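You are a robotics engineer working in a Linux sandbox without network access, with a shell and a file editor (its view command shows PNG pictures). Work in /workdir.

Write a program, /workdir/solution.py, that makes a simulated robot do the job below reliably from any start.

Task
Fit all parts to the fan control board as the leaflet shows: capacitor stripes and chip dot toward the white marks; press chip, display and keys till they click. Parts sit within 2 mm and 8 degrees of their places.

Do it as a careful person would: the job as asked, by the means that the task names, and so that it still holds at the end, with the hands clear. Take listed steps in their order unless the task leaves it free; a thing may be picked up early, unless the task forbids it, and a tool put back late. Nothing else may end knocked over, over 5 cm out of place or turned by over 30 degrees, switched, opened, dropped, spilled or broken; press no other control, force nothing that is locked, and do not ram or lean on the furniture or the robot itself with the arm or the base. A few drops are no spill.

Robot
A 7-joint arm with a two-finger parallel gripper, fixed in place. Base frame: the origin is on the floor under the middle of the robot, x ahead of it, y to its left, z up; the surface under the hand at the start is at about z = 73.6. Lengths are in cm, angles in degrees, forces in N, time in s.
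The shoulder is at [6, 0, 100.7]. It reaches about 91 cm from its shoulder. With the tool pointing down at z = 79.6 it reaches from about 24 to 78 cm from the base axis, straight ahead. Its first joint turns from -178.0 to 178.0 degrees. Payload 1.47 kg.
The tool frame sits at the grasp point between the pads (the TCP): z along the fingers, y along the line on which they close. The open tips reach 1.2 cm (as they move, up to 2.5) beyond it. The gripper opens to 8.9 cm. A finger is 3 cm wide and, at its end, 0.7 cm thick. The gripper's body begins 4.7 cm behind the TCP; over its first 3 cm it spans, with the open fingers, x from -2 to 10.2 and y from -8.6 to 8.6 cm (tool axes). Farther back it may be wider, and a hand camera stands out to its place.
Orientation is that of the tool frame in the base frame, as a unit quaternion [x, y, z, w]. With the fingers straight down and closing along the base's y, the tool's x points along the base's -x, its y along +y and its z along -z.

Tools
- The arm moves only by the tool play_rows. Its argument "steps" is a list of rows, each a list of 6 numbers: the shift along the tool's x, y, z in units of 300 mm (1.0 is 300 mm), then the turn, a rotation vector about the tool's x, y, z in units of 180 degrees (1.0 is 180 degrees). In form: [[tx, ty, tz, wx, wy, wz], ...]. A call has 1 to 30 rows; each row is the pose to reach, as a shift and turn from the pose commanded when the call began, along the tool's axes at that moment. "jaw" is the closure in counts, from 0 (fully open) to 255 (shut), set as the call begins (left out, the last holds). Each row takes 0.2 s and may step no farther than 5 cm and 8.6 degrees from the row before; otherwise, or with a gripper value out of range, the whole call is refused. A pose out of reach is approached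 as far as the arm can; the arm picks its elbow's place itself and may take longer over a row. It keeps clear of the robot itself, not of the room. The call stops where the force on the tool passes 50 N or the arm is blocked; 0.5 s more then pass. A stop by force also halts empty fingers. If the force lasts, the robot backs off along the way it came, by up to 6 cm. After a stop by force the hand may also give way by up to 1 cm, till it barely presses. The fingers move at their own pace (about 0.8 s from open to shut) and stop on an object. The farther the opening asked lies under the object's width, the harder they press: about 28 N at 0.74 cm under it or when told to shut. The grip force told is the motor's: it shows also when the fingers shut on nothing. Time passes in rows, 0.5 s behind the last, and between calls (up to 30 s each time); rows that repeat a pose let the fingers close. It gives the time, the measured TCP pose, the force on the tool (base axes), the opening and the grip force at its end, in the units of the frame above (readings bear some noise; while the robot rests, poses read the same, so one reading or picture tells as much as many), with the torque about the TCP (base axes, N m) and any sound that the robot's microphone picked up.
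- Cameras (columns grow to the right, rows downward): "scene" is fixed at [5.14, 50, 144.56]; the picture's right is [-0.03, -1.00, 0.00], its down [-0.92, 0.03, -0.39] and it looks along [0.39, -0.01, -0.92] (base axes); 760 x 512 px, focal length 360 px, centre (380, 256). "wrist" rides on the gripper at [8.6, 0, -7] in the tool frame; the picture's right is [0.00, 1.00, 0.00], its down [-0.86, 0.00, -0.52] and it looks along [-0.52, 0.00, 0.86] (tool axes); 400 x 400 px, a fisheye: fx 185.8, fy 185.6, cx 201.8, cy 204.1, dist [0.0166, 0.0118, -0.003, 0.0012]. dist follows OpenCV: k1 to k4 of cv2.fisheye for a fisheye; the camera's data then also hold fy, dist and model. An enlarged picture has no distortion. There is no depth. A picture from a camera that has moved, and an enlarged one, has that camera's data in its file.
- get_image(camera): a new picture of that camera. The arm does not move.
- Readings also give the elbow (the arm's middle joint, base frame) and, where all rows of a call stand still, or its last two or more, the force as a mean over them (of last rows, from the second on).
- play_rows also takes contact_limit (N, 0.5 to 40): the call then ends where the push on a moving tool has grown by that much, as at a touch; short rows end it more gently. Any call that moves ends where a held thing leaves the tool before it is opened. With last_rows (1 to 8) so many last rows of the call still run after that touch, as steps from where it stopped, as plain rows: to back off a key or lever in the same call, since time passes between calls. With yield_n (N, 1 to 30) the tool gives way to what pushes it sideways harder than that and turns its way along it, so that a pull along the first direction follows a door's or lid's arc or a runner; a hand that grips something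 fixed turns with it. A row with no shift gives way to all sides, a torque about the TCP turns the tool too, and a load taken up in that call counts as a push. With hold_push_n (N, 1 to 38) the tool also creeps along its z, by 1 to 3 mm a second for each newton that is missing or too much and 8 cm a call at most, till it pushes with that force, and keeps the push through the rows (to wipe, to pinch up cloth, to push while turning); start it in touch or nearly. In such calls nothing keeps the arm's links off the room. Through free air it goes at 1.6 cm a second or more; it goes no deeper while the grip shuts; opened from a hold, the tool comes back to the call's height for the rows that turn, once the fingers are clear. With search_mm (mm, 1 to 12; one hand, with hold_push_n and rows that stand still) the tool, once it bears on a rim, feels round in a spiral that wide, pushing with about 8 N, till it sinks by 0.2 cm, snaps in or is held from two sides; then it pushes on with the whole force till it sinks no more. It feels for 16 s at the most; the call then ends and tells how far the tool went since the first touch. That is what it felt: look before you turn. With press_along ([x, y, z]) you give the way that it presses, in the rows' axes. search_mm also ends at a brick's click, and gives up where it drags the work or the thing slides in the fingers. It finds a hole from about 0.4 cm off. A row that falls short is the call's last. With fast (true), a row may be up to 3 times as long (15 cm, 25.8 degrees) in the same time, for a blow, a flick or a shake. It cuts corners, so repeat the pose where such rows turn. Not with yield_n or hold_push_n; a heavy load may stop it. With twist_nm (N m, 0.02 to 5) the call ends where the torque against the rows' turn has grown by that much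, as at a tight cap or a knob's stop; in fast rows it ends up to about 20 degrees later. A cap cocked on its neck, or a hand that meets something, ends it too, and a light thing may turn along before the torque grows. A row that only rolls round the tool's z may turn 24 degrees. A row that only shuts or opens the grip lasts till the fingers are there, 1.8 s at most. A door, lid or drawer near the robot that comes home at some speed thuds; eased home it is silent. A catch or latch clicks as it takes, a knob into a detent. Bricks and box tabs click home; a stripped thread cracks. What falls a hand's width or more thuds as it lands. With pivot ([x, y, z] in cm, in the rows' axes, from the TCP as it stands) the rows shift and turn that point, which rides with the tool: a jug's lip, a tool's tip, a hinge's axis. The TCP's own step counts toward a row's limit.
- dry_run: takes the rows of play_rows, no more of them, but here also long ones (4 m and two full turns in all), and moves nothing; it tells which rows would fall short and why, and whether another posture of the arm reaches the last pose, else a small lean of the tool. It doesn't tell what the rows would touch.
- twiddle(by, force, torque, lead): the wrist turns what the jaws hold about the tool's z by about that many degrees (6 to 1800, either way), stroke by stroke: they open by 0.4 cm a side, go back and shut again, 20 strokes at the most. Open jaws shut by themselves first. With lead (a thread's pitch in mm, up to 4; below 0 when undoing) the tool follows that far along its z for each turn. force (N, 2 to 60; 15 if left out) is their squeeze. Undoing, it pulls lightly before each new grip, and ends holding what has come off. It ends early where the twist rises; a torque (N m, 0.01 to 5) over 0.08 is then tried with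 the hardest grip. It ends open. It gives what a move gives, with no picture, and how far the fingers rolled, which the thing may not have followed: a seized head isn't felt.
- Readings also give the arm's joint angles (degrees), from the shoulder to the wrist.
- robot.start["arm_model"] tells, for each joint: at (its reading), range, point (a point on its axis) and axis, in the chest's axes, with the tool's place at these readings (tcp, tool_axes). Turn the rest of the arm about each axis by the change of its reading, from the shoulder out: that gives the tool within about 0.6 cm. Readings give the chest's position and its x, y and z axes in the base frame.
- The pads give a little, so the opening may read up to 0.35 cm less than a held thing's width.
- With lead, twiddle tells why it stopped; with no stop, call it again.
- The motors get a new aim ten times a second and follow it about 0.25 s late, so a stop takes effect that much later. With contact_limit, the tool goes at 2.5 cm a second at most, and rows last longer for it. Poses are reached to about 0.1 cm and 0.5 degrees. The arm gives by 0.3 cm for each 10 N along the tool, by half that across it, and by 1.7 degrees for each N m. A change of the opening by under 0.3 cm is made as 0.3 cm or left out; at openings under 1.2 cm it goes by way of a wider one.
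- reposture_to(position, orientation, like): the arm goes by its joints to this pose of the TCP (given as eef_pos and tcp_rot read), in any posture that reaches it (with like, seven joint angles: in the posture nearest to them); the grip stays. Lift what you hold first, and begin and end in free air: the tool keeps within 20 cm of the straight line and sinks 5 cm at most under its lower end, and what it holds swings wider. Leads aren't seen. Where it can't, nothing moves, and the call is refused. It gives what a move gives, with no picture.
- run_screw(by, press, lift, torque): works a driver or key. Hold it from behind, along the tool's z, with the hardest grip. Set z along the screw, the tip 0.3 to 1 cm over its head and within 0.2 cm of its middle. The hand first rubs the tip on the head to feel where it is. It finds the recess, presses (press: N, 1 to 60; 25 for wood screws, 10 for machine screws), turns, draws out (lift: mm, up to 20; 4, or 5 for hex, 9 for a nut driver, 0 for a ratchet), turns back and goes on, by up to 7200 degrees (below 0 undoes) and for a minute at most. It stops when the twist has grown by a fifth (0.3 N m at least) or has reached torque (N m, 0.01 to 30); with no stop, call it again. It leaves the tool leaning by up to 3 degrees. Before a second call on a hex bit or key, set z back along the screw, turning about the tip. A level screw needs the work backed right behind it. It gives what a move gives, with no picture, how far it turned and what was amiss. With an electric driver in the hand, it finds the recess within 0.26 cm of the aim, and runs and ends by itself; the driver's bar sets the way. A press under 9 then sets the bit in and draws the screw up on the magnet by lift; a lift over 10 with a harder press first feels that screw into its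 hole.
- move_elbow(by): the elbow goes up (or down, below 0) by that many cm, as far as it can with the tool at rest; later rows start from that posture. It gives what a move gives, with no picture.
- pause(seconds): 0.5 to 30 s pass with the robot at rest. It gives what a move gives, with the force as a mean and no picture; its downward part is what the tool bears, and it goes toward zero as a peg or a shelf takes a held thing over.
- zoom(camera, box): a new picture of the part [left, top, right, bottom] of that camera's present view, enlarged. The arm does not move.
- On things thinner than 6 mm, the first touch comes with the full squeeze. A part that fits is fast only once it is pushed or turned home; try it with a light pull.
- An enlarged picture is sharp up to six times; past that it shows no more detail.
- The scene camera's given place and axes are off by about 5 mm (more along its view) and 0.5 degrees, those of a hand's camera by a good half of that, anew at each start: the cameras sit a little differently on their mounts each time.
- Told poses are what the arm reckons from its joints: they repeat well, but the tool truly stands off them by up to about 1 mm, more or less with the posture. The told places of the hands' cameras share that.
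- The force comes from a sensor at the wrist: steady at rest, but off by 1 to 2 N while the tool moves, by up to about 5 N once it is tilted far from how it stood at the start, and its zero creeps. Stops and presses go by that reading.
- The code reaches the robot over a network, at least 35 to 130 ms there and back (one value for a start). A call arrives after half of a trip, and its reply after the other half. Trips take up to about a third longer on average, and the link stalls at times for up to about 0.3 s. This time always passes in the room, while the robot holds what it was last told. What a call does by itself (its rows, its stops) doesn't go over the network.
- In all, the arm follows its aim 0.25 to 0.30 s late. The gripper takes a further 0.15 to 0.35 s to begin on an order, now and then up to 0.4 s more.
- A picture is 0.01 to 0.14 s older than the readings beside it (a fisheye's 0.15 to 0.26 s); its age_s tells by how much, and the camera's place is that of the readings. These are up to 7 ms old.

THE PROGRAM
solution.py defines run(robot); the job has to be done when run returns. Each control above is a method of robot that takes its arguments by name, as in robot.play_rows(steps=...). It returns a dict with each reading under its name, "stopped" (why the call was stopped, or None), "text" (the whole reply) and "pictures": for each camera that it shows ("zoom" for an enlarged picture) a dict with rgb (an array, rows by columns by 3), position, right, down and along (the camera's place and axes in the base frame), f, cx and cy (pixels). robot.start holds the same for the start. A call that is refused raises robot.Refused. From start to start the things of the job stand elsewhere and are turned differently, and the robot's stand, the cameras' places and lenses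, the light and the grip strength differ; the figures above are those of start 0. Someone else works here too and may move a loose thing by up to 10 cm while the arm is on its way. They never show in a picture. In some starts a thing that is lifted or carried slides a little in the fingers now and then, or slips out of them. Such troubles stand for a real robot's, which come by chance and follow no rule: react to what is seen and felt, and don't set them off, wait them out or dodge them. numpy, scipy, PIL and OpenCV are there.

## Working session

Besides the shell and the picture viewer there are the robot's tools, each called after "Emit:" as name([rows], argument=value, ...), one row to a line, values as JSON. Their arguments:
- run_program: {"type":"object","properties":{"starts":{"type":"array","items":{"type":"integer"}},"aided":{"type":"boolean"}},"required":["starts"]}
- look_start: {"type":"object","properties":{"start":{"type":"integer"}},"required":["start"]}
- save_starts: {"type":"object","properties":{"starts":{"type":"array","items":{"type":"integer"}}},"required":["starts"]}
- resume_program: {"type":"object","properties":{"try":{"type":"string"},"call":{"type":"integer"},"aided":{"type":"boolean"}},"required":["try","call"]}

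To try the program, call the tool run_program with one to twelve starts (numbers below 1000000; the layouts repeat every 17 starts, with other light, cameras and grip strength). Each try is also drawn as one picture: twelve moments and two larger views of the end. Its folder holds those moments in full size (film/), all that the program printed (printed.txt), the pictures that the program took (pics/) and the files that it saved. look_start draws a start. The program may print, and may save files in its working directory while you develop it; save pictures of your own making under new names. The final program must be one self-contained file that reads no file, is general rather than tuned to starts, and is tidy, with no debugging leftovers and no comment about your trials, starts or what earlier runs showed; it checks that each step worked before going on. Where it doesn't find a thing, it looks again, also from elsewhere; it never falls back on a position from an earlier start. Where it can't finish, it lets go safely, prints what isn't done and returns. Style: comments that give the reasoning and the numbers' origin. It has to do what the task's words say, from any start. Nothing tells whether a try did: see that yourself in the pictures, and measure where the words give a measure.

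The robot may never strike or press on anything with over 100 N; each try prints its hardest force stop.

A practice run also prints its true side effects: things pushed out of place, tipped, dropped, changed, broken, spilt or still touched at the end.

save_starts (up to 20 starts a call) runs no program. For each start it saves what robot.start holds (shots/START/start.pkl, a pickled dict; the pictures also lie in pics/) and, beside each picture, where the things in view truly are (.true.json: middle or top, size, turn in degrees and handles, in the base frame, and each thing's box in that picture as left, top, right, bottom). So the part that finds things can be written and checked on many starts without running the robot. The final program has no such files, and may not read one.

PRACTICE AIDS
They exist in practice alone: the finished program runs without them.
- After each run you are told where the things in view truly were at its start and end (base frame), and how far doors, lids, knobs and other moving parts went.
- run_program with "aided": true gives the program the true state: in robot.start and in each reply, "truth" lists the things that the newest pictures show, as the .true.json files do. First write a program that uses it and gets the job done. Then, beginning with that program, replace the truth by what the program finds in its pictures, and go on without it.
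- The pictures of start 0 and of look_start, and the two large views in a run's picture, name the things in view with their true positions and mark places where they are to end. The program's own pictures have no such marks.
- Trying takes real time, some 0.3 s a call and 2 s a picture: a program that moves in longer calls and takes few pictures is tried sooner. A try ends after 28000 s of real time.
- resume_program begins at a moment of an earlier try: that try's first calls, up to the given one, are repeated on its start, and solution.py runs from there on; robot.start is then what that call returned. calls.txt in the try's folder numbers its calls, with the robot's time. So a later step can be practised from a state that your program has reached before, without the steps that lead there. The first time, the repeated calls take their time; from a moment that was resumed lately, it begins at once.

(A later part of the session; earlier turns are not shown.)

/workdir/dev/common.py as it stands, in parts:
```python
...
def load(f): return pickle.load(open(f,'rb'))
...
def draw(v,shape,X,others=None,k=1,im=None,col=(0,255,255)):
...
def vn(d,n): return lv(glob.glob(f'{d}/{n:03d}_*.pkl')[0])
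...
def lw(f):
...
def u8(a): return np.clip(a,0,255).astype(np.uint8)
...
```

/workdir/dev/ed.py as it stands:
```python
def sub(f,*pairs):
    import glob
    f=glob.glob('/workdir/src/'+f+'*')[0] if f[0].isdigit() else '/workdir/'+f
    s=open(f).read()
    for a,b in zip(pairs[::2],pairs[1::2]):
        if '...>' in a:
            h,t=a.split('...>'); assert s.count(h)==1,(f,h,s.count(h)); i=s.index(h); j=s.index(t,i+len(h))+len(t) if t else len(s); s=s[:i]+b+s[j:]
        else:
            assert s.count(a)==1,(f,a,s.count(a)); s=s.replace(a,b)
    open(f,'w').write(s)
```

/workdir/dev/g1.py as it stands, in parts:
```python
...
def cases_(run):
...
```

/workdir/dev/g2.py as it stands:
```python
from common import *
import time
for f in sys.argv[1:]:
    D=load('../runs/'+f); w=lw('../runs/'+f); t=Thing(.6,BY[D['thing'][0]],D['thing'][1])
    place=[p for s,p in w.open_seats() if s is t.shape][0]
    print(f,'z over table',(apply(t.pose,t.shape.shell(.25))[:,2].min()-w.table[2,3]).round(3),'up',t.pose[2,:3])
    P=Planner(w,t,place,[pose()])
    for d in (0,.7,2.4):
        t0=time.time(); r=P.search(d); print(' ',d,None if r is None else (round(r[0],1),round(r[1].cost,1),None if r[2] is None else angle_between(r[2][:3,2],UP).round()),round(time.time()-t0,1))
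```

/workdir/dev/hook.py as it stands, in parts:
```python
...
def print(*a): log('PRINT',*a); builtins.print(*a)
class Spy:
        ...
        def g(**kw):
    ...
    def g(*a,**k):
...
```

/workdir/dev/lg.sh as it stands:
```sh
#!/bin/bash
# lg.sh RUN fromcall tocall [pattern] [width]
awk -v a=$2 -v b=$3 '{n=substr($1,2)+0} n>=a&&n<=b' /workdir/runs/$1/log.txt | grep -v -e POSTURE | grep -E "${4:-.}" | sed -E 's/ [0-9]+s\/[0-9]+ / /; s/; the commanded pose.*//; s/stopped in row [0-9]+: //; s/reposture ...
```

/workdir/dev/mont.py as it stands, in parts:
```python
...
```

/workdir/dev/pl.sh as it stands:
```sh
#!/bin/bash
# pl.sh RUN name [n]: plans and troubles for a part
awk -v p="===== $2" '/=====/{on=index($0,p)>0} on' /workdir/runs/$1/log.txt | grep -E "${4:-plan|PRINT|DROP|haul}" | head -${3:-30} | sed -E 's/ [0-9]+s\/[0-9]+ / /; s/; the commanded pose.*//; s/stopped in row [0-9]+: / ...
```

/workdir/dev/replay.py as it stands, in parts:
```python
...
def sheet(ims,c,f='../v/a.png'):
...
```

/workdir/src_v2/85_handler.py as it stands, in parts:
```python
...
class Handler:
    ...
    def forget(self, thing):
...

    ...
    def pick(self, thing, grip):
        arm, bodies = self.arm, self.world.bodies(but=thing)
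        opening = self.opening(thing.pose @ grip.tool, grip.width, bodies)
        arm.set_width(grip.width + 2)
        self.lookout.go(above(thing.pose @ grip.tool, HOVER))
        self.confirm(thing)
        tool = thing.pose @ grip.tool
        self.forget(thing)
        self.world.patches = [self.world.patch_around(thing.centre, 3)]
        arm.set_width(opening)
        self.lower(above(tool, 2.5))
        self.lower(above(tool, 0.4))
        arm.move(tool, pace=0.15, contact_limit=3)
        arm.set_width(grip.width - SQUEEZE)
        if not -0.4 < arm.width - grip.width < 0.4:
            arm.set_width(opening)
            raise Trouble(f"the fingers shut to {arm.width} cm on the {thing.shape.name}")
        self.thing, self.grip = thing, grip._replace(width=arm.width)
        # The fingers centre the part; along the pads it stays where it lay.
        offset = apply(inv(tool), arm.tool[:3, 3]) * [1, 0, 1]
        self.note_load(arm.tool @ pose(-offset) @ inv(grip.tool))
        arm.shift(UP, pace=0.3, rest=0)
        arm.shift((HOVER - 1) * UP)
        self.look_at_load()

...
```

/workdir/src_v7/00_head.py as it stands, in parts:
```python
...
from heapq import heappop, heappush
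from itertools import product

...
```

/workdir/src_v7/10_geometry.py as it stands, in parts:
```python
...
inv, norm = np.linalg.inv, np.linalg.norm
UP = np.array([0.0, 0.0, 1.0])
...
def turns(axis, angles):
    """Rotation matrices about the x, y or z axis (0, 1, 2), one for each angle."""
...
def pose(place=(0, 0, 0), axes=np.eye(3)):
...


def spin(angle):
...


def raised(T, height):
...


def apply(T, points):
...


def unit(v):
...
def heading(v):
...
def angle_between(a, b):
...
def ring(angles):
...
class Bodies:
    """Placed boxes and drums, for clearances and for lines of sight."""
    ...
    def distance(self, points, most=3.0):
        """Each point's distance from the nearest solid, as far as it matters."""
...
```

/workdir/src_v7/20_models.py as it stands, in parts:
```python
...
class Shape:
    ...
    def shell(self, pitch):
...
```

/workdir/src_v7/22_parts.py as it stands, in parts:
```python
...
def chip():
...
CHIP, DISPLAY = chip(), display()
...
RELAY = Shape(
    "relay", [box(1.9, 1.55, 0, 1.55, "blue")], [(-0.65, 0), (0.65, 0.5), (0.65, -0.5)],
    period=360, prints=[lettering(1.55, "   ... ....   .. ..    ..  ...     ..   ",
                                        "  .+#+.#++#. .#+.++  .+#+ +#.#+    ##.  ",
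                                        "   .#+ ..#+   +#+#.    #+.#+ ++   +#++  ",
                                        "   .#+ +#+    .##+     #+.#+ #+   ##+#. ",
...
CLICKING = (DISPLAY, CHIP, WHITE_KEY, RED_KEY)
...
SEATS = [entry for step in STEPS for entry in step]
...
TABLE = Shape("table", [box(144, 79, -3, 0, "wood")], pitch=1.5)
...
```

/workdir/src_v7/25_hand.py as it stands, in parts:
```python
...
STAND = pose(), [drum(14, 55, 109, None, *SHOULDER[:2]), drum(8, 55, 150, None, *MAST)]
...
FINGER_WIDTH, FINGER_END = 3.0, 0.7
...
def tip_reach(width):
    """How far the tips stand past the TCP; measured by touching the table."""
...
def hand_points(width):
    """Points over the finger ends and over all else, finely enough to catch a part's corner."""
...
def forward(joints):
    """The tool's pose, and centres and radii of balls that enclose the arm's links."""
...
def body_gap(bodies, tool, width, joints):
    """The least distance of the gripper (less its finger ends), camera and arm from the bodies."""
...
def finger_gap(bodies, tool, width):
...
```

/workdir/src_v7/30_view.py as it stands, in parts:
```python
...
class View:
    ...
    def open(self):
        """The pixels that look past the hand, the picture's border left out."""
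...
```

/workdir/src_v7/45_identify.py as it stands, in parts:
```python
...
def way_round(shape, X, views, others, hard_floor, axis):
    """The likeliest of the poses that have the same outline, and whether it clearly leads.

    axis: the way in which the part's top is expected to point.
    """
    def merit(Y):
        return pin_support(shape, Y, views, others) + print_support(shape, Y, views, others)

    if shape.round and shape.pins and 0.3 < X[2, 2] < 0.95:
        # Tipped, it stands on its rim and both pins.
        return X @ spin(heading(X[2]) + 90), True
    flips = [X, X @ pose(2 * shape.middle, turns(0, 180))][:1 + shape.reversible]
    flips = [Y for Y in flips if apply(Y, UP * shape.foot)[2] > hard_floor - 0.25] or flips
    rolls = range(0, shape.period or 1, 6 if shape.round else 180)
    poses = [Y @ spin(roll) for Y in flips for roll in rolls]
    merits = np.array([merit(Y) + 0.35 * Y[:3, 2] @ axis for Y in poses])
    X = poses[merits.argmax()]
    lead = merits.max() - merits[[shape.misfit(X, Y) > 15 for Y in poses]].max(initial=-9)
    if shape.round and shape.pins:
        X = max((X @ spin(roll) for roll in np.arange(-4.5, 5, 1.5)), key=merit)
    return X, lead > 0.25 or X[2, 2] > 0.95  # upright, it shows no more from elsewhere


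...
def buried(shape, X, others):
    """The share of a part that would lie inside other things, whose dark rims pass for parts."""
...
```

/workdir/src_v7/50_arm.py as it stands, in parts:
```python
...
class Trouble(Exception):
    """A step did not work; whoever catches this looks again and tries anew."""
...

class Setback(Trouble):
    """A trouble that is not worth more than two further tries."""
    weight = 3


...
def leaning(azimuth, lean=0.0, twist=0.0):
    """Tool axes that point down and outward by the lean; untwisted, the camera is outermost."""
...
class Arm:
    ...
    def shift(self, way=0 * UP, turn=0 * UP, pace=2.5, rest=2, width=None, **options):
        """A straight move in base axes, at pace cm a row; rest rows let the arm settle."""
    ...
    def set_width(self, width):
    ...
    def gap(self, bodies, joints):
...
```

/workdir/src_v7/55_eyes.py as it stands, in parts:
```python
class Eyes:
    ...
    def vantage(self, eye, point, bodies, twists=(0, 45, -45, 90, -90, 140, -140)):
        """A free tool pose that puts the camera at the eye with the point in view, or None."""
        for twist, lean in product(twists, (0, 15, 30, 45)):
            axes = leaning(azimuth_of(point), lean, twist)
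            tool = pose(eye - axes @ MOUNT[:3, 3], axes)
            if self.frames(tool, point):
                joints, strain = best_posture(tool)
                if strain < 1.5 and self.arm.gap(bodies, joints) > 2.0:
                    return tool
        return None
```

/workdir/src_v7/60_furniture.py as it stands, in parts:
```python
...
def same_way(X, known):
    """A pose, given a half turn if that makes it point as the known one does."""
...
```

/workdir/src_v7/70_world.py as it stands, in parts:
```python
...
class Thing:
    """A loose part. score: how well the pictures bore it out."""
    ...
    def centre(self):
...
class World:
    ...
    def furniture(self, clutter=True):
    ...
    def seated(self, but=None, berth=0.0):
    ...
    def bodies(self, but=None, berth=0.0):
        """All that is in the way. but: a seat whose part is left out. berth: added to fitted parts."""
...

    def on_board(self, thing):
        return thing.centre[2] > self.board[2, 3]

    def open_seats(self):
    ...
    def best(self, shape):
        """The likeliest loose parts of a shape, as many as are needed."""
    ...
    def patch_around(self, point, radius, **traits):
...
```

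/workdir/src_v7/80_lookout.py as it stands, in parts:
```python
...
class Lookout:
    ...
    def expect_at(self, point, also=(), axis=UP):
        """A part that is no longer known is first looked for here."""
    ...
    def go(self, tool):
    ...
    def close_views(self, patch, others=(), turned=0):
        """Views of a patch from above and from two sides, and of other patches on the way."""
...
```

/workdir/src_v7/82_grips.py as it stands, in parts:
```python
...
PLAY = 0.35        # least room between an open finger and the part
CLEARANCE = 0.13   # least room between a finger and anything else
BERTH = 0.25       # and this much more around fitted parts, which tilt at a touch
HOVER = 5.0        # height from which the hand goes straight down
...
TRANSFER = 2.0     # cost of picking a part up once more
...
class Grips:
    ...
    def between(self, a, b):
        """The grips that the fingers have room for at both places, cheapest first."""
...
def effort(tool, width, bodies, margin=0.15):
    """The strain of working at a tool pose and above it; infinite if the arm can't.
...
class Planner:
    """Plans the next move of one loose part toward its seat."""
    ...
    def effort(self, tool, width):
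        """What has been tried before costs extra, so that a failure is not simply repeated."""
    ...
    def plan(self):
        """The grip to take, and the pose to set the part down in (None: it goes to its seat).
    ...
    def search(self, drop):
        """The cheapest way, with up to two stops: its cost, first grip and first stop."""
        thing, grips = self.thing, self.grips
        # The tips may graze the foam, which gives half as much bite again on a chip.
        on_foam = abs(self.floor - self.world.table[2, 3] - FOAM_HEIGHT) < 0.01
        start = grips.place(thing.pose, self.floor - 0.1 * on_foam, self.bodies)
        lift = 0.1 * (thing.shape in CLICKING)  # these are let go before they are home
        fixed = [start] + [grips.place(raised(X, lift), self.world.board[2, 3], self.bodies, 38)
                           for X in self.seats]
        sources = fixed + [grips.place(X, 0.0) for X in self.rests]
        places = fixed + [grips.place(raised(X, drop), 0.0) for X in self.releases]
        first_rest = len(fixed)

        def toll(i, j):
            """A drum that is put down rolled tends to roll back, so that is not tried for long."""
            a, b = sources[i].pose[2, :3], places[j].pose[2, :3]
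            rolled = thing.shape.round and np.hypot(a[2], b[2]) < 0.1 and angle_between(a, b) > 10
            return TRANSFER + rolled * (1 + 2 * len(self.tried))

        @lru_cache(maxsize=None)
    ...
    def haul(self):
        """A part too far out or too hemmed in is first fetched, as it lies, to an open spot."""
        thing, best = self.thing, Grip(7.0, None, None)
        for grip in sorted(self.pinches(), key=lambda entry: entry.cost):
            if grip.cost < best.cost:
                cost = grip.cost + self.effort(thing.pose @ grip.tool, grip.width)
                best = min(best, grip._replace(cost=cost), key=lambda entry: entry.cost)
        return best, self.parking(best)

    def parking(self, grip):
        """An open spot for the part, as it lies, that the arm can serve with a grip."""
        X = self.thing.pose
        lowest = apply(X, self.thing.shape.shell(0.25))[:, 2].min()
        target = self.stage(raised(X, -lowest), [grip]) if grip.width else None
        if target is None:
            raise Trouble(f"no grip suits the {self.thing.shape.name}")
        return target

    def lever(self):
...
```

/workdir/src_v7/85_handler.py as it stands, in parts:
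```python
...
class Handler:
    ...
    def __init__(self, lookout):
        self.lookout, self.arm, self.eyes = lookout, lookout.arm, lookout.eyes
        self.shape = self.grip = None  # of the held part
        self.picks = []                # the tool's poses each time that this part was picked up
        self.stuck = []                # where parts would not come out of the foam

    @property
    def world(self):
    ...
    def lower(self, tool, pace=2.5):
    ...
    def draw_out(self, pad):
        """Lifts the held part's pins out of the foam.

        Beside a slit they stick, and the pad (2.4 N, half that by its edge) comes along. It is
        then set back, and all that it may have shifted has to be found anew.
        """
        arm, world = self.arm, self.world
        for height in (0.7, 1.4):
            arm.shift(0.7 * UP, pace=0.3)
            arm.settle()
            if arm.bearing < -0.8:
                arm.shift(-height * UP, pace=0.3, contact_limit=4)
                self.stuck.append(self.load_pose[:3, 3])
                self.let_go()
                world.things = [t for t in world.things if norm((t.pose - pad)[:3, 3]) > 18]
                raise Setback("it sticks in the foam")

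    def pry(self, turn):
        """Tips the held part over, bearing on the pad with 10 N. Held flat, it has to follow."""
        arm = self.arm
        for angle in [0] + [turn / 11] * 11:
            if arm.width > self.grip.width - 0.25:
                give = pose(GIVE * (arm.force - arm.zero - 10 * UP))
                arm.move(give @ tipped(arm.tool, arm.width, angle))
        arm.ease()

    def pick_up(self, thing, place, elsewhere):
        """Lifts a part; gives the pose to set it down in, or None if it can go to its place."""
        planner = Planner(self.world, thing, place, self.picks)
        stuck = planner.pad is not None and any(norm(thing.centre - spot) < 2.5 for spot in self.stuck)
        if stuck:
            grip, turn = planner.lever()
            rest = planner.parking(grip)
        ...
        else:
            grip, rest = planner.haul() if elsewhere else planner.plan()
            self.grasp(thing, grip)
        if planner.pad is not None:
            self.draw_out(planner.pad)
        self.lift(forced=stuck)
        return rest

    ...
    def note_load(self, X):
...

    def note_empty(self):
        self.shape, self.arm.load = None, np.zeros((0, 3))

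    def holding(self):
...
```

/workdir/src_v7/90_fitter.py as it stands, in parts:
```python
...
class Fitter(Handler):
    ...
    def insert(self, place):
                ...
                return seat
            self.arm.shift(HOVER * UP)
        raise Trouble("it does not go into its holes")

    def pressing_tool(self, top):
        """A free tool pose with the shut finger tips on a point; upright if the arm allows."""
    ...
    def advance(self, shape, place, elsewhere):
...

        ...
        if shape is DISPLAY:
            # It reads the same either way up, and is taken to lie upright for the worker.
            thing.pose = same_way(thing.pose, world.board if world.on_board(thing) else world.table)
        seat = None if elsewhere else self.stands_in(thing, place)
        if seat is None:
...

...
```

```bash
cd /workdir/dev && cat > g4.py <<'EOF'
from common import *
p=load(glob.glob('../runs/040_start118/300_*')[0]); print(p['q'])
w=lw('../runs/040_start118/s0646.pk'); q=np.array([-38.8, -11.7, 20.0, 168.3, -92.8, 0.2, 119.5])
for qq in (p['q'],q,np.array([-13.63,-40.63,0.01,166.51,0.,54.12,-0.05])):
    T,b,r=forward(qq); print('tool',T[:3,3],'elbow',b[0],'wrist',b[1],'gap',body_gap(w.bodies(),T,p['width'],qq).round(1),(Bodies([STAND]).distance(b,20)-r).round(1))
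Q=np.array([load(f)['q'] for d in glob.glob('../runs/040_*')[:4] for f in glob.glob(d+'/*close_views.pkl')[::3]])
print(np.histogram(Q[:,3],np.arange(100,181,10))[0],len(Q)); print(np.histogram(Q[:,1],np.arange(-70,1,10))[0])
EOF
python3 g4.py
```

```text
[ -56.   -16.6   21.9  162.8 -142.3  -25.4  154.1]
tool [28.079 -4.886 81.208] elbow [  5.553   4.165 130.17 ] wrist [ 24.552 -12.309 105.659] gap 3.0 [ 9.8  8.8  6.3  6.   9.3 14.5  5.9  5.7  4.7]
tool [35.466 -3.921 78.489] elbow [  6.259   2.095 130.392] wrist [ 24.849  -6.473 101.859] gap 3.0 [11.8  6.4  4.7  4.   7.6 13.3 11.2 10.5  9.1]
tool [30.1   -5.842 87.911] elbow [ -8.67    3.558 126.355] wrist [ 22.715  -4.049 112.561] gap 3.0 [ 4.4  4.3  3.4  6.3 10.4 10.7 12.3 13.  13.4]
[45 44 40 44 36 56 65 11] 529
[ 0  0  2  6 23 66 56]
```

```bash
cd /workdir/dev && sed -n 100,144p ../src/22_parts.py; cat > g5.py <<'EOF'
from g1 import *
C=list(cases_('040')); pickle.dump([(d,w.d,t.shape.name,t.pose) for d,w,t,I in C],open('nogrip.pk','wb'))
for d,w,t,I in C:
    p=min(w.pads,key=lambda p:norm(p[:3,3]-t.centre)); B=inv(w.board)@t.pose; P=inv(w.board)@p
    print(d[-3:],t.shape.name,'board',apply(inv(w.board),t.centre).round(1),'z',B[:3,2].round(1),'pad',apply(inv(p),t.centre).round(1),'padpose',P[:2,3].round(1),heading(P[:3,0]).round())
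EOF
python3 g5.py; sed -n '/^class Bodies/,/^class Shape/p' ../src/20_models.py
```

```text
CLICKING = (DISPLAY, CHIP, WHITE_KEY, RED_KEY)

# The leaflet's steps 2 to 10: each part with its seat in the board's frame. That frame lies
# in the middle of the board's top, x toward the keys, y toward the transformer's row.
STEPS = [
    [(DISPLAY, (-10.3, -3.6, 0.58)), (CHIP, (-5.4, -3.6, 0.5))],
    [(WHITE_KEY, (x, -3.6, 0.4)) for x in (5.1, 7.8, 10.5)] + [(RED_KEY, (2.2, -3.6, 0.4))],
    [(TERMINAL, (-10.3, 3.6, 0)), (BUZZER, (-1.2, -3.6, 0))],
    [(RELAY, (x, 0, 0)) for x in (-10.3, -6.8, -3.3)],
    [(PURPLE, (x, 0, 0)) for x in (7.1, 10.2)],
    [(BROWN, (x, -0.2, 0)) for x in (0.3, 3.8)],
    [(CHOKE, (-2.7, 3.6, 0)), (YELLOW, (-6.3, 3.6, 0))],
    [(GREY, (10.2, 3.6, 0)), (COOLER, (5.8, 3.6, 0))],
    [(TRANSFORMER, (1.3, 3.6, 0))],
]
SEATS = [entry for step in STEPS for entry in step]
HOLES = np.array([seat + pin.centre * [1, 1, 0] for shape, seat in SEATS for pin in shape.pins])
WHITE_MARKS = np.array([np.add(seat, [0.45, side * 0.5, 0]) for shape, seat in SEATS
                        if shape.stripe for side in (-1, 1)])

BOARD_HEIGHT = 3.2
BOARD = Shape(
    "board",
    [box(25, 11, -0.2, 0, "board"), box(28.4, 13.2, -BOARD_HEIGHT, -2.75, "metal")]
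    + [box(1.45, 11.9, -2.75, 0.14, "black", x=x) for x in (-13.22, 13.22)]
    + [drum(0.95, 0.14, 0.5, "metal", x, y) for x in (-13.27, 13.27) for y in (-4.5, 4.5)]
    + [box(2.6, 2, 0, 0.45, "black", -10.3, -3.6), box(3.9, 2, 0, 0.45, "black", -5.4, -3.6)]
    + [solid for x in (2.2, 5.1, 7.8, 10.5) for solid in
       (box(1.2, 1.2, 0, 0.37, "metal", x, -3.6), drum(0.45, 0.37, 0.75, "yellow", x, -3.6))],
    pitch=0.6)
# The row of small resistors, and the space under the board.
BOARD.hull += [box(23, 0.3, 0, 0.22, y=-1.9), box(25, 10.6, -2.75, -0.2)]
FOAM_HEIGHT = 1.4
PAD = Shape("pad", [box(16.45, 22, 0.4, FOAM_HEIGHT, "foam"), box(17.2, 22.8, 0, 0.4, "black")],
            pitch=0.6)
# The leaflet's frame lies in its face, at the middle of its foot; it leans 30 degrees back.
LEAFLET = Shape("leaflet", [box(42.2, 30, -0.1, 0, "white", y=15)], pitch=0.9,
                lines=[([x, 0.8, 0], [x, 27.2, 0]) for x in (-10.1, 0, 10.1)]
                + [([-20, y, 0], [20, y, 0]) for y in (0.8, 9.6, 18.4, 27.2)],
                hull=[box(42.6, 30.6, -1.0, 0.1, y=15)])
LEAFLET_STAND = [box(43, 20.5, 0, 0.4, y=10), box(30, 10, 0, 14, y=14)]
LEAFLET_STANCE = pose(UP * 0.3, rot([60, 0, 0]))
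TABLE = Shape("table", [box(144, 79, -3, 0, "wood")], pitch=1.5)
# The table stands in a corner of the room.
WALLS = [box(10, 300, -50, 150, x=76), box(300, 10, -50, 150, y=43.5)]
113 white key board [16.4 -6.3 -2.6] z [-1.   0.2  0. ] pad [-9.8 -6.3  0.6] padpose [26.2 -0.1] -0.0
117 chip board [-15.5   2.3  -2.6] z [-0. -0.  1.] pad [9.7 1.7 0.6] padpose [-25.3   0.8] -1.0
119 buzzer board [-20.4  38.1  -2.3] z [-0.5  0.2  0.9] pad [ 2.2 35.3  0.9] padpose [-25.8   3.2] -5.0
120 purple capacitor board [15.   4.1 -2.5] z [ 0.2  1.  -0. ] pad [-10.3   3.2   0.7] padpose [25.5  1.4] 3.0
122 choke board [-39.9  11.5  -2.5] z [0.9 0.4 0. ] pad [-12.6  19.5   0.7] padpose [-25.   -6.4] 7.0
123 purple capacitor board [-13.4  -8.   -2.5] z [-0.5 -0.9 -0. ] pad [-9.9  5.3  0.7] padpose [-24.6  -7.3] -156.0
125 white key board [15.1 -6.4 -2.6] z [ 0.1  1.  -0. ] pad [-9.3 -4.7  0.6] padpose [24.1 -1.3] 2.0
```

```bash
cd /workdir && dev/pl.sh 040_start121 relay 12 "plan|PRINT|DROP|haul|confirm" | cut -c1-90; echo; dev/pl.sh 040_start113 brown 12 "plan|PRINT|DROP|haul|confirm" | cut -c1-90; echo; dev/lg.sh 040_start113 946 1510 "display|plan|confirm|heard|survey" 110 | head -24
```

```text
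1590 v468] plan r62 t0 -> seat c.9 w1.6 lean5/5 tip[-. . .6] y[. 1. .]
1594 v469] confirm [-.06 -.03 -.] rate .82 T[.1 -.01 .05] tilt 0/0 yaw 0
1607 v470] DROP relay [53.1 27.1 83.5] [-15.3 4.97 5.52]
1701 v517] haul
1701 v517] plan r51 t90 -> t90 [35.9 21.3 75.7] c1.0 w1.6 lean10/10 tip[-. -. 2.] y[. 1. .
1705 v518] confirm [.04 .02 .] rate .69 T[.02 -.1 .05] tilt 90/90 yaw -126
1707 v518] PRINT relay: stopped on the way down (the force on the tool changed by as much 
1718 v521] haul
1722 v522] confirm [-. -.01 .] rate .78 T[.06 -.07 .03] tilt 90/90 yaw -148
1724 v522] PRINT relay: stopped on the way down (the force on the tool changed by as much 
1735 v525] haul
1735 v525] plan r51 t90 -> t90 [36. 21.3 75.7] c1.1 w1.6 lean25/25 tip[-.4 -. 1.] y[. 1. .

2537 v964] plan r64 t90 -> t90 [32.1 33.2 75.6] c1.7 w1.6 lean10/18 tip[.1 .3 1.7] y[-.96 
2541 v965] confirm [.01 -.05 .] rate .65 T[-.07 .02 .01] tilt 90/90 yaw 1
2550 v966] DROP brown [44.9 39.9 80.4] [10.3 -2.57 3.17]
2668 v1024] haul
2668 v1024] plan r58 t90 -> t90 [31.3 33.1 74.9] c2.4 w3.3 lean10/10 tip[.5 -. 1.] y[.21 -
2673 v1025] confirm [-.03 -.03 -.] rate .57 T[.01 -.01 .01] tilt 90/90 yaw -0
2675 v1025] PRINT brown: stopped on the way down (the force on the tool changed by as much
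2687 v1028] haul
2691 v1029] confirm [.04 -.03 .] rate .54 T[-.05 -.02 -.01] tilt 90/90 yaw -1
2693 v1029] PRINT brown: stopped on the way down (the force on the tool changed by as much
2704 v1032] haul
2704 v1032] plan r58 t90 -> t90 [32.8 34. 74.9] c2.6 w3.3 lean5/5 tip[.4 .4 1.2] y[-.19 .2

946 v346] id [340, 341, 342, 343, 344, 345] [30.2 35.6 74.1] .53 display False T-
946 v346] plan r43 t90 -> seat c3.5 w2.5 lean65/25 tip[. .6 .2] y[-1. -. -.]
951 v347] confirm [-.01 -.1 .] rate .45 T-
964 v348] reposture_to heard thud stopped the held thing left the tool
964 v348] PRINT display: stopped on the way (the held thing left the tool
965 v348] pause heard thud stopped None
1047 v392] survey 15 patches 18 things
1066 v398] id [395, 396, 397] [45.9 32.8 74.1] .22 display False T-
1076 v401] id [398, 399, 400] [42.2 45.7 77.3] .14 display False T-
1086 v405] id [401, 403, 404] [23.8 62.9 75.5] .37 display True T-
1095 v408] id [401, 403, 404, 405, 406, 407] [23.8 62.9 75.5] .37 display True T-
1104 v411] id [408, 409, 410] [27.5 66.9 75.5] .15 display False T-
1127 v421] id [414, 417, 419] [48.2 36.4 74.1] .21 display False T-
1139 v426] id [421, 423, 424] [51.3 36.9 74.1] .26 display False T-
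1159 v432] id [429, 430, 431] [33.4 62.6 74.1] .51 display False T-
1187 v441] id [438, 439, 440] [17.4 97.8 74.1] .22 display False T-
1197 v444] id [441, 442, 443] [20.6 92.1 74.1] .13 display False T-
1216 v450] id [447, 448, 449] [77.7 48.3 74.1] .04 display True T-
1220 v451] PRINT display: it is not where it was seen
1302 v495] survey 15 patches 18 things
1312 v499] id [495, 497, 498] [23.9 62.8 75.5] .38 display True T-
1321 v502] id [495, 497, 498, 499, 500, 501] [23.9 62.8 75.5] .38 display True T-
1349 v511] id [508, 509, 510] [27.6 66.8 75.5] .11 display False T-
1359 v514] id [511, 512, 513] [44.8 43.8 77.3] .13 display False T-
```

```bash
cd /workdir/dev && cat > g6.py <<'EOF'
"""g6.py RUN:view ... : the identification that began with that view"""
from common import *
from replay import sheet
ims=[]
for a in sys.argv[1:]:
    r,n=a.split(':'); d='../runs/'+r; I=max(map(load,glob.glob(d+f'/i{int(n):03d}_*')),key=lambda I:I['m'][0])
    for n in I['views'][:2]:
        v=vn(d,n); im=cv2.resize(draw(v,BY[I['m'][1]],I['m'][2]) if I['m'][1] else u8(v.rgb),(260,260)); cv2.putText(im,a[-7:],(3,16),0,.5,(0,0,255),2); ims.append(im)
sheet(ims,6)
EOF
python3 g6.py 040_start113:401 040_start113:429 040_start113:282 040_start113:1025 040_start121:518 040_start115:451
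```

```text
(no output)
```

View /workdir/v/a.png

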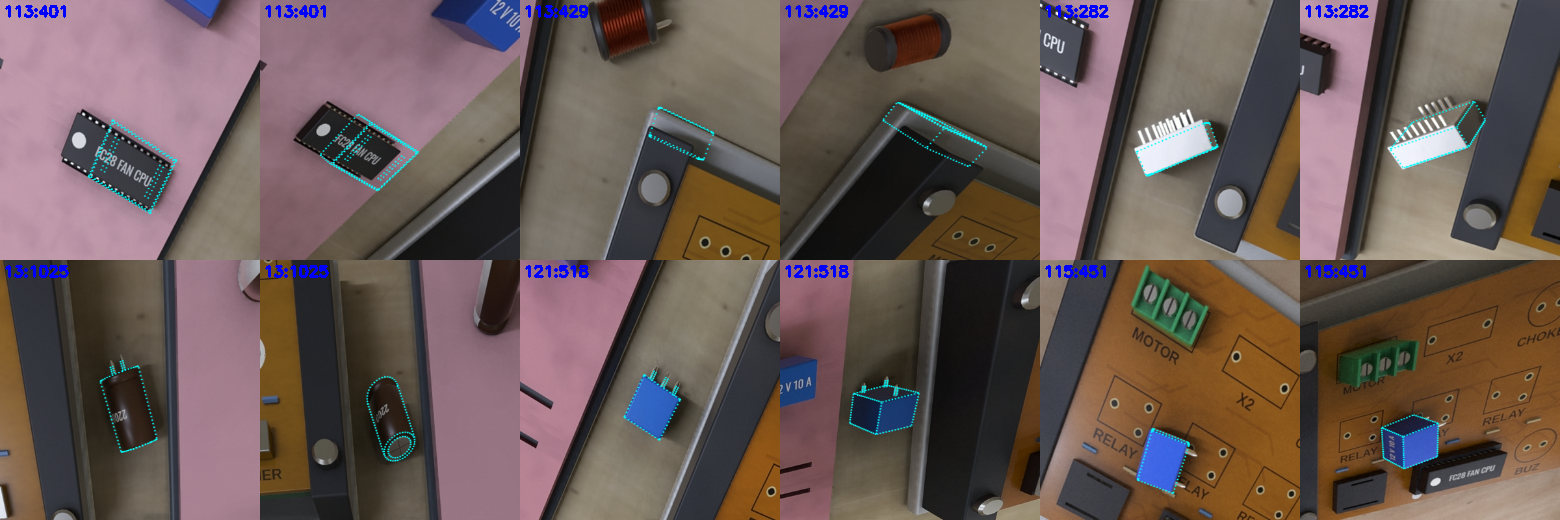

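```bash
cd /workdir/dev && cat > e8.py <<'EOF'
from ed import sub
sub('45','''    flips = [X, X @ pose(2 * shape.middle, turns(0, 180))][:1 + shape.reversible]
''','''    step = 90 if shape is RELAY else 180 if shape.reversible else 360  # a relay is as high as wide
    flips = [X @ pose(shape.middle, turns(0, a)) @ pose(-shape.middle) for a in range(0, 360, step)]
''')
sub('55','''                if strain < 1.5 and self.arm.gap(bodies, joints) > 2.0:''','''                # From a flipped wrist the robot would take a way of its own, blind to the room.
                if strain < 1.5 and abs(joints[4]) < 110 and self.arm.gap(bodies, joints) > 2.0:''')
sub('50','''class Setback(Trouble):''','''class Cornered(Trouble):
    """The fingers cannot get around a part."""


class Setback(Trouble):''')
sub('82','''        # The tips may graze the foam, which gives half as much bite again on a chip.
''','''        # The tips may graze the foam, which gives half as much bite again on a chip. Later picks
        # get the same allowance, so that they have the room on which the plan counted.
''','''self.floor - 0.1 * on_foam, self.bodies)''','''self.floor - 0.1 * bool(on_foam or self.tried), self.bodies)''',
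'''            """A drum that is put down rolled tends to roll back, so that is not tried for long."""
            a, b = sources[i].pose[2, :3], places[j].pose[2, :3]
            rolled = thing.shape.round and np.hypot(a[2], b[2]) < 0.1 and angle_between(a, b) > 10
            return TRANSFER + rolled * (1 + 2 * len(self.tried))
''','''            """Moves that may lead nowhere are not tried for long: putting a part down as it lay,
            or a drum rolled, which tends to roll back."""
            a, b = sources[i].pose[2, :3], places[j].pose[2, :3]
            if angle_between(a, b) < 10:
                return TRANSFER + (j >= first_rest) * len(self.tried) ** 2
            rolled = thing.shape.round and np.hypot(a[2], b[2]) < 0.1
            return TRANSFER + rolled * (1 + 2 * len(self.tried))
''',
'''                cost = grip.cost + self.effort(thing.pose @ grip.tool, grip.width)
''','''                tool = thing.pose @ grip.tool
                tight = finger_gap(self.bodies, tool, grip.width + 2 * PLAY) < CLEARANCE / 2
                cost = grip.cost + self.effort(tool, grip.width) + 3 * tight
''',
'''            raise Trouble(f"no grip suits the {self.thing.shape.name}")
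        return target
''','''            raise Cornered("no grip suits it")
        return target

    def escapes(self):
        """Straight ways along the ground on which the part gets more room around it, best first."""
        thing = self.thing
        around = self.world.patch_around(thing.centre, 3.5).cells[::7]
        around[:, 2] = self.floor + 0.3

        def room(way):
            """The share of bare ground, neither built on nor past an edge."""
            return np.mean(np.abs(self.bodies.distance(around + way) - 0.3) < 0.05)

        ways = []
        for step in ring(heading(self.world.board[:3, 0]) + np.arange(0, 360, 15)):
            for length in range(1, 12):
                if buried(thing.shape, pose(length * step) @ thing.pose, self.bodies) > 0.05:
                    break
                ways += [length * step] * bool(length > 2 and room(length * step) > room(0) + 0.05)
        return sorted(ways, key=lambda way: 0.02 * norm(way) - room(way))

    def stroke(self):
        """For a cornered part: a pose of the shut fingers behind it, and a way to push it out."""
        thing = self.thing
        points = apply(thing.pose, thing.shape.shell(0.25)) - thing.centre
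        # At the greater height the tips pass over the rims of the pads and of the board's holder.
        for way, height, aside, twist in product(self.escapes(), (0.2, 0.58), (0, -0.3, 0.3),
                                                 (90, 270, 0, 180)):
            back = (points @ -unit(way)).max() + (FINGER_END if twist % 180 else FINGER_WIDTH / 2)
            tool = (pose([*thing.centre[:2], self.floor + height], leaning(heading(way)))
                    @ pose([-back - PLAY, aside, -tip_reach(0)]) @ spin(twist))
            tools = [pose(share * way) @ tool for share in np.linspace(0, 1, 7)]
            if (all(finger_gap(self.bodies, T, 0) > 0.05 for T in tools)
                    and all(effort(T, -2 * PLAY, self.bodies) < np.inf for T in tools[::3])):
                return tool, way + PLAY * unit(way)
        raise Trouble("the fingers can neither grip it nor push it clear")
''')
sub('85','''        self.stuck = []                # where parts would not come out of the foam
''','''        self.stuck = []                # where parts would not come out of the foam
        self.last_held = {}            # for a shape: the pose in which it last left the fingers
''','''    def note_empty(self):
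''','''    def note_empty(self):
        self.last_held[self.shape] = self.load_pose
''','''    def pick_up(self, thing, place, elsewhere):''','''    def sweep(self, thing, tool, way):
        """Pushes a part along the ground, too gently to move anything else far."""
        self.arm.set_width(0)
        self.lookout.go(raised(tool, HOVER))
        self.lower(raised(tool, 1.5))
        self.lower(tool, pace=0.3)
        self.arm.shift(way, pace=0.3, contact_limit=3)
        self.lookout.expect_at(thing.centre + (self.arm.tool - tool)[:3, 3])
        self.arm.shift(HOVER * UP)

    def pick_up(self, thing, place, elsewhere):''',
'''            grip, rest = planner.haul() if elsewhere else planner.plan()
''','''            try:
                grip, rest = planner.haul() if elsewhere else planner.plan()
            except Cornered:
                self.sweep(*planner.stroke())
                raise
''','def sweep(self, thing, tool, way)','def sweep(self, tool, way)')
sub('90','''            self.arm.shift(HOVER * UP)
        raise Trouble("it does not go''','''            self.arm.shift(HOVER * UP)
            if self.shape is DISPLAY:  # its pins are keyed, so it may be the wrong way round
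                self.note_load(self.load_pose @ spin(180))
        raise Trouble("it does not go''',
'''            # It reads the same either way up, and is taken to lie upright for the worker.
            thing.pose = same_way(thing.pose, world.board if world.on_board(thing) else world.table)
''','''            # It reads the same either way up. At first it is taken to lie upright for the worker.
            thing.pose = same_way(thing.pose, self.last_held.get(shape, world.table))
''')
EOF
python3 e8.py; cat > g7.py <<'EOF'
from common import *
for d,D,name,X in load('nogrip.pk'):
    pickle.dump(D,open('/tmp/w.pk','wb')); w=lw('/tmp/w.pk'); t=Thing(.6,BY[name],X)
    place=[p for s,p in w.open_seats() if s is t.shape][0]
    P=Planner(w,t,place,[pose()]); t0=time.time()
    try: g,r=P.plan(); print(d[-3:],name,'plan',g.cost)
    except Cornered:
        try:
            T,way=P.stroke(); print(d[-3:],name,'way',(way@w.board[:3,:3]).round(1),'tip',apply(inv(w.board)@T,UP*2.44).round(1),'x',(T[:3,0]@w.board[:3,:3]).round(1),round(time.time()-t0,1))
            t.pose=pose(way-.35*unit(way))@t.pose; print('   then',Planner(w,t,place,[pose()]).plan()[0].cost)
        except Trouble as e: print(d[-3:],name,e,round(time.time()-t0,1),len(P.escapes()))
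EOF
python3 g7.py; python3 g2.py 040_start116/p0575.pk 040_start121/p0764.pk 040_start118/p2036.pk
```

```text
113 white key the fingers can neither grip it nor push it clear 6.9 13
117 chip way [-0.  10.3 -0. ] tip [-15.5  -1.5  -2.6] x [ 0.  1. -0.] 5.5
   then 1.873660119079741
119 buzzer the fingers can neither grip it nor push it clear 8.3 71
120 purple capacitor the fingers can neither grip it nor push it clear 5.2 20
122 choke the fingers can neither grip it nor push it clear 3.3 82
123 purple capacitor the fingers can neither grip it nor push it clear 5.5 57
125 white key the fingers can neither grip it nor push it clear 7.3 43
040_start116/p0575.pk z over table -0.019 up [ 0. -0. -1.]
  0 None 0.1
  0.7 None 0.1
  2.4 None 0.1
040_start121/p0764.pk z over table 0.05 up [-0.  0. -1.]
  0 None 0.1
  0.7 None 0.0
  2.4 None 0.0
040_start118/p2036.pk z over table -0.048 up [-0.983 -0.182  0.   ]
  0 (np.float64(7.0), np.float64(5.0), None) 0.0
  0.7 (np.float64(7.0), np.float64(5.0), None) 0.0
  2.4 (np.float64(7.0), np.float64(5.0), None) 0.0
```

```bash
cd /workdir/dev && cat > g8.py <<'EOF'
from common import *
f='../runs/040_start121/p0764.pk'; D=load(f); w=lw(f); t=Thing(.6,CHIP,D['thing'][1]); P=Planner(w,t,SEATS[1][1],[pose()]); G=P.grips
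print([angle_between(X[:3,2],UP).round() for X in P.releases])
ground=Bodies([(pose(),TABLE.hull)])
X=[X for X in P.rests if X[2,2]<-.9][0]
for gz in (0,.1):
  for drop in (0.7,1.5,2.4,3.5):
    a=G.place(X,-gz); b=G.place(raised(P.releases[-4],drop),0.)
    print(gz,drop,[(round(float(g.cost),1),int(angle_between((a.pose@g.tool)[:3,2],-UP).round()),[round(float(ground.distance(apply(p.pose@g.tool,hand_points(2.2)[1])).min()),1) for p in (a,b)]) for g in G.between(a,b)])
EOF
python3 g8.py
```

```text
[np.float64(0.0), np.float64(70.0), np.float64(70.0), np.float64(25.0), np.float64(25.0)]Traceback (most recent call last):
  File "/workdir/dev/g8.py", line 5, in <module>
    X=[X for X in P.rests if X[2,2]<-.9][0]
      ~~~~~~~~~~~~~~~~~~~~~~~~~~~~~~~~~~^^^
IndexError: list index out of range
```

```bash
cd /workdir/dev && cat > e9.py <<'EOF'
from ed import sub
sub('82','''                      for X, upset in shape.rests
                      if (upset > steady or shape.round) and (shape.pins or X[2, 2] > -0.9)]
''','''                      for X, upset in shape.rests if upset > steady or shape.round]
        if shape in CLICKING and X[2, 2] > -0.9:  # these gain nothing by being laid on their backs
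            self.rests = [X for X in self.rests if X[2, 2] > -0.9]
''')
EOF
python3 e9.py; python3 g8.py | cut -c1-300;  python3 g2.py 040_start116/p0575.pk 040_start121/p0764.pk; cat > g9.py <<'EOF'
from common import *
for d,D,name,X in load('nogrip.pk'):
    if d[-3:] not in ('113','120','123','125'): continue
    pickle.dump(D,open('/tmp/w.pk','wb')); w=lw('/tmp/w.pk'); t=Thing(.6,BY[name],X)
    place=[p for s,p in w.open_seats() if s is t.shape][0]
    P=Planner(w,t,place,[pose()]); R=w.board[:3,:3]; seen=set(); points = apply(t.pose, t.shape.shell(0.25)) - t.centre
    print(d[-3:],'floor',round(P.floor-w.table[2,3],2),'buried',buried(t.shape,t.pose,P.bodies),[(x.shape.name[:5],apply(inv(w.board),x.centre).round(1)) for x in w.things if norm(x.centre-t.centre)<5])
    for way in P.escapes():
        h=round(heading(way@R))
        if h in seen: continue
        seen.add(h); best=[]
        for height, aside, twist in product((0.2, 0.58), (0, -0.3, 0.3),(90, 270, 0, 180)):
            back = (points @ -unit(way)).max() + (FINGER_END if twist % 180 else FINGER_WIDTH / 2)
            tool = (pose([*t.centre[:2], P.floor + height], leaning(heading(way))) @ pose([-back - PLAY, aside, -tip_reach(0)]) @ spin(twist))
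            best.append((min(finger_gap(P.bodies,pose(s*way)@tool,0) for s in np.linspace(0,1,7)),effort(tool,-.7,P.bodies)))
        print('  ',h,np.round(max(best),2),end='')
    print()
EOF
python3 g9.py
```

```text
[np.float64(0.0), np.float64(180.0), np.float64(70.0), np.float64(70.0), np.float64(25.0), np.float64(25.0)]
0 0.7 [(2.8, 60, [1.9, 0.1]), (2.8, 60, [-1.4, 3.0]), (2.8, 65, [1.3, 0.9]), (2.8, 65, [-1.3, 3.0]), (2.9, 55, [2.2, -1.2]), (2.9, 55, [-1.2, 3.0]), (2.9, 45, [2.7, -1.4]), (2.9, 45, [0.2, 1.7]), (3.1, 50, [2.4, -1.4]), (3.1, 50, [-0.9, 2.5])]
0 1.5 [(2.8, 60, [1.9, 0.9]), (2.8, 60, [-1.4, 3.0]), (2.8, 65, [1.3, 1.7]), (2.8, 65, [-1.3, 3.0]), (2.9, 55, [2.2, -0.4]), (2.9, 55, [-1.2, 3.0]), (2.9, 45, [2.7, -1.3]), (2.9, 45, [0.2, 2.5]), (3.1, 50, [2.4, -1.3]), (3.1, 50, [-0.9, 3.0])]
0 2.4 [(2.8, 60, [1.9, 1.8]), (2.8, 60, [-1.4, 3.0]), (2.8, 65, [1.3, 2.6]), (2.8, 65, [-1.3, 3.0]), (2.9, 55, [2.2, 0.5]), (2.9, 55, [-1.2, 3.0]), (2.9, 45, [2.7, -1.4]), (2.9, 45, [0.2, 3.0]), (3.1, 50, [2.4, -0.8]), (3.1, 50, [-0.9, 3.0])]
0 3.5 [(2.8, 60, [1.9, 2.9]), (2.8, 60, [-1.4, 3.0]), (2.8, 65, [1.3, 3.0]), (2.8, 65, [-1.3, 3.0]), (2.9, 55, [2.2, 1.6]), (2.9, 55, [-1.2, 3.0]), (2.9, 45, [2.7, -1.0]), (2.9, 45, [0.2, 3.0]), (3.1, 50, [2.4, 0.3]), (3.1, 50, [-0.9, 3.0])]
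0.1 0.7 [(2.6, 60, [1.8, -0.6]), (2.6, 60, [-1.3, 2.8]), (2.7, 65, [1.2, 0.7]), (2.7, 65, [-1.4, 3.0]), (2.7, 50, [2.3, -1.4]), (2.7, 50, [-1.0, 2.9]), (2.7, 55, [2.1, -1.3]), (2.7, 55, [-1.3, 2.9]), (2.7, 45, [2.6, -1.3]), (2.7, 45, [0.1, 2.4])]
0.1 1.5 [(2.6, 60, [1.8, 0.2]), (2.6, 60, [-1.3, 3.0]), (2.7, 65, [1.2, 1.5]), (2.7, 65, [-1.4, 3.0]), (2.7, 50, [2.3, -1.4]), (2.7, 50, [-1.0, 3.0]), (2.7, 55, [2.1, -0.5]), (2.7, 55, [-1.3, 3.0]), (2.7, 45, [2.6, -1.4]), (2.7, 45, [0.1, 3.0])]
0.1 2.4 [(2.6, 60, [1.8, 1.1]), (2.6, 60, [-1.3, 3.0]), (2.7, 65, [1.2, 2.4]), (2.7, 65, [-1.4, 3.0]), (2.7, 50, [2.3, -0.5]), (2.7, 50, [-1.0, 3.0]), (2.7, 55, [2.1, 0.4]), (2.7, 55, [-1.3, 3.0]), (2.7, 45, [2.6, -1.3]), (2.7, 45, [0.1, 3.0])]
0.1 3.5 [(2.6, 60, [1.8, 2.2]), (2.6, 60, [-1.3, 3.0]), (2.7, 65, [1.2, 3.0]), (2.7, 65, [-1.4, 3.0]), (2.7, 50, [2.3, 0.6]), (2.7, 50, [-1.0, 3.0]), (2.7, 55, [2.1, 1.5]), (2.7, 55, [-1.3, 3.0]), (2.7, 45, [2.6, -0.2]), (2.7, 45, [0.1, 3.0])]
040_start116/p0575.pk z over table -0.019 up [ 0. -0. -1.]
  0 None 0.1
  0.7 (np.float64(14.6), np.float64(0.8), np.float64(180.0)) 0.1
  2.4 (np.float64(21.3), np.float64(0.8), np.float64(180.0)) 0.1
040_start121/p0764.pk z over table 0.05 up [-0.  0. -1.]
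  0 None 0.1
  0.7 (np.float64(14.5), np.float64(0.7), np.float64(180.0)) 0.1
  2.4 (np.float64(21.3), np.float64(0.7), np.float64(180.0)) 0.1
113 floor 0.0 buried 0.0 [('grey ', array([14.9, -8.2, -2.5]))]
   105 [-0.48   inf]   90 [-0.51   inf]   120 [-0.48   inf]   75 [-0.57   inf]
120 floor 0.0 buried 0.0 [('white', array([15.8, -0.5, -2.7]))]
   105 [-0.47   inf]   90 [-0.13   inf]   75 [-0.69   inf]
123 floor 0.0 buried 0.0 []
   -30 [-0.48   inf]   -45 [-0.24   inf]   -15 [-0.48   inf]   -60 [-0.08   inf]   -75 [-0.6  inf]   0 [-0.48   inf]   15 [-0.48   inf]
125 floor 0.0 buried 0.0 []
   -135 [-0.48   inf]   -120 [-0.48   inf]   -150 [-0.48   inf]   -90 [-0.02  0.66]   -105 [-0.48   inf]
```

```bash
cd /workdir/dev && cat > e10.py <<'EOF'
from ed import sub
sub('82','''    def escapes(self):
...>raise Trouble("the fingers can neither grip it nor push it clear")
''','''    def escapes(self, walls):
        """In each direction, the way along the ground that best frees the part, and its cost."""
        thing = self.thing
        around = self.world.patch_around(thing.centre, 3.5).cells[::7]
        around[:, 2] = self.floor + 0.3

        def cost(way):
            """The share of the ground around it that is built on or past an edge, and the length."""
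            return np.mean(np.abs(self.bodies.distance(around + way) - 0.3) > 0.05) + 0.02 * norm(way)

        for step in ring(heading(self.world.board[:3, 0]) + np.arange(0, 360, 10)):
            ways = list(takewhile(lambda way: buried(thing.shape, pose(way) @ thing.pose, walls) < 0.05,
                                  np.outer(range(1, 12), step)))
            if len(ways) > 2:
                way = min(ways[2:], key=cost)
                yield way, cost(way)

    def stroke(self):
        """For a cornered part: a pose of the shut fingers behind it, and a way to push it out.

        Loose parts in its way are pushed aside.
        """
        thing, best = self.thing, (np.inf, None, None)
        walls = Bodies(self.world.furniture() + self.world.seated(berth=BERTH))
        points = apply(thing.pose, thing.shape.shell(0.25)) - thing.centre
        # At the greater height the tips pass over the rims of the pads and of the board's holder.
        for (way, cost), height, aside, twist in product(
                sorted(self.escapes(walls), key=lambda entry: entry[1]), (0.2, 0.58),
                (0, -0.2, 0.2, -0.45, 0.45), (90, 270, 0, 180)):
            cost += 0.1 * abs(aside)
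            if cost < best[0]:
                back = (points @ -unit(way)).max() + (FINGER_END if twist % 180 else FINGER_WIDTH / 2)
                tool = (pose([*thing.centre[:2], self.floor + height], leaning(heading(way)))
                        @ pose([-back - 0.2, aside, -tip_reach(0)]) @ spin(twist))
                tools = [pose(share * way) @ tool for share in np.linspace(0, 1, 5)]
                gap = min(finger_gap(bodies, T, 0) for bodies, T in zip([self.bodies] + 4 * [walls], tools))
                cost += 2 * max(CLEARANCE - gap, 0)
                if cost < best[0] and all(effort(T, -2 * PLAY, walls, 0.05) < np.inf for T in tools):
                    best = (cost, tool, way)
        if best[0] > 1.2:
            raise Trouble("the fingers can neither grip it nor push it clear")
        return best[1:]
''')
sub('85','''        self.lookout.expect_at(thing.centre + (self.arm.tool - tool)[:3, 3])
''','''        self.world.forget(tool[:3, 3] + way / 2, norm(way) / 2 + 2)
        self.lookout.expect_at(self.arm.tip + 2 * unit(way))
''','''                world.things = [t for t in world.things if norm((t.pose - pad)[:3, 3]) > 18]
''','''                self.world.forget(pad[:3, 3], 18)
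''','''        arm, world = self.arm, self.world
        for height in (0.7, 1.4):''','''        arm = self.arm
        for height in (0.7, 1.4):''')
sub('70','''    def on_board(self, thing):''','''    def forget(self, point, radius):
        """The loose parts around a point may have been shifted."""
        self.things = [thing for thing in self.things if norm((thing.centre - point)[:2]) > radius]

    def on_board(self, thing):''')
sub('00','from itertools import product','from itertools import product, takewhile')
EOF
python3 e10.py; sed -i 's/,len(P.escapes()))/)/' g7.py; python3 g7.py; cat p8.py
```

```text
113 white key way [-1.  -5.9  0. ] tip [16.8 -4.  -2.6] x [-0.2 -1.   0. ] 7.7
   then 2.8226906687064073
117 chip way [ 0. 10. -0.] tip [-15.5  -1.3  -2.6] x [ 0.  1. -0.] 6.0
   then 1.8898159061659217
119 buzzer the fingers can neither grip it nor push it clear 8.6
120 purple capacitor way [  0. -11.   0.] tip [15.2  6.9 -2.6] x [ 0. -1.  0.] 5.6
   then 2.4305029510523446
122 choke the fingers can neither grip it nor push it clear 3.8
123 purple capacitor way [ 4.  -6.9  0. ] tip [-15.2  -5.9  -2.6] x [ 0.5 -0.9  0. ] 5.9
   then 1.4517762890803825
125 white key way [ -0. -10.  -0.] tip [15.1 -4.1 -2.6] x [-0. -1. -0.] 8.3
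   then 2.8160838108005226
"""random drops: can the planner get each part to its seat?"""
from p7 import *
def job(a):
    r,seed=a; rng=np.random.default_rng(seed)
    w=lw(sorted(glob.glob(f'../runs/{r}/p0*.pk'))[0])
    if 'thing' in w.d: n,X=w.d['thing']; w.things.append(Thing(1,BY[n],X))
    w.things=w.trusted(); out=[]; t00=time.time(); n=0
    for shape,seat in SEATS:
        ts=w.best(shape)
        if ts:
          t=ts[0]; w.things.remove(t)
          if shape.name[:5] in ONLY or not ONLY:
            rests=shape.rests; p=np.array([max(u,8) for X,u in rests],float); B=w.bodies()
            for _ in range(300):
                c=t.centre+rng.uniform(0,1)*(apply(w.board,seat)-t.centre)+rng.normal(0,3,3)
                X=spin(rng.uniform(0,360))@rests[rng.choice(len(p),p=p/p.sum())][0]; X[:3,3]+=[c[0],c[1],w.floor(c)[0]]
                if B.distance(apply(X,shape.shell(.25))+.03*UP).min()>0 and np.ptp(w.floor(apply(X,shape.shell(.25))))==0: break
            t.pose=X; tried=[]; n+=1; show=bool(ONLY)
            s=f'{shape.name[:6]} t{angle_between(t.pose[:3,2],UP):.0f} {apply(inv(w.board),t.centre).round(1)}'; X0=X
            for k in range(6):
                try: g,Y=Planner(w,t,seat,tried).plan(); tried.append(t.pose@g.tool)
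                except Trouble:
                    s+=' FAIL'; show=True; pickle.dump((r,[p for p in w.fitted],[(x.shape.name,x.pose) for x in w.things],shape.name,seat,t.pose),open(f'fail_{seed}_{n}.pk','wb')); break
                show|=k>3
                if Y is None: s+=f' seat c{g.cost:.1f}'; break
                t.pose,low=settle(shape,Y,w)
                s+=f' >t{angle_between(Y[:3,2],UP):.0f}{"d"*int(low>.3)} c{g.cost:.1f}'
                if shape in (BUZZER,CHOKE) and t.pose[2,2]>.95 and k: s+=' upright'; break
            else: s+=' LOOP'; show=True
            if show: out.append(s)
        w.fitted[seat]=(shape,pose(seat))
    return f'{r} {seed} n{n} {time.time()-t00:.0f}s: '+' | '.join(out)
ONLY=sys.argv[2:]
for s in Pool(2).imap(job,[(RUNS[k%17],k) for k in eval(sys.argv[1])]): print(s,flush=True)
```

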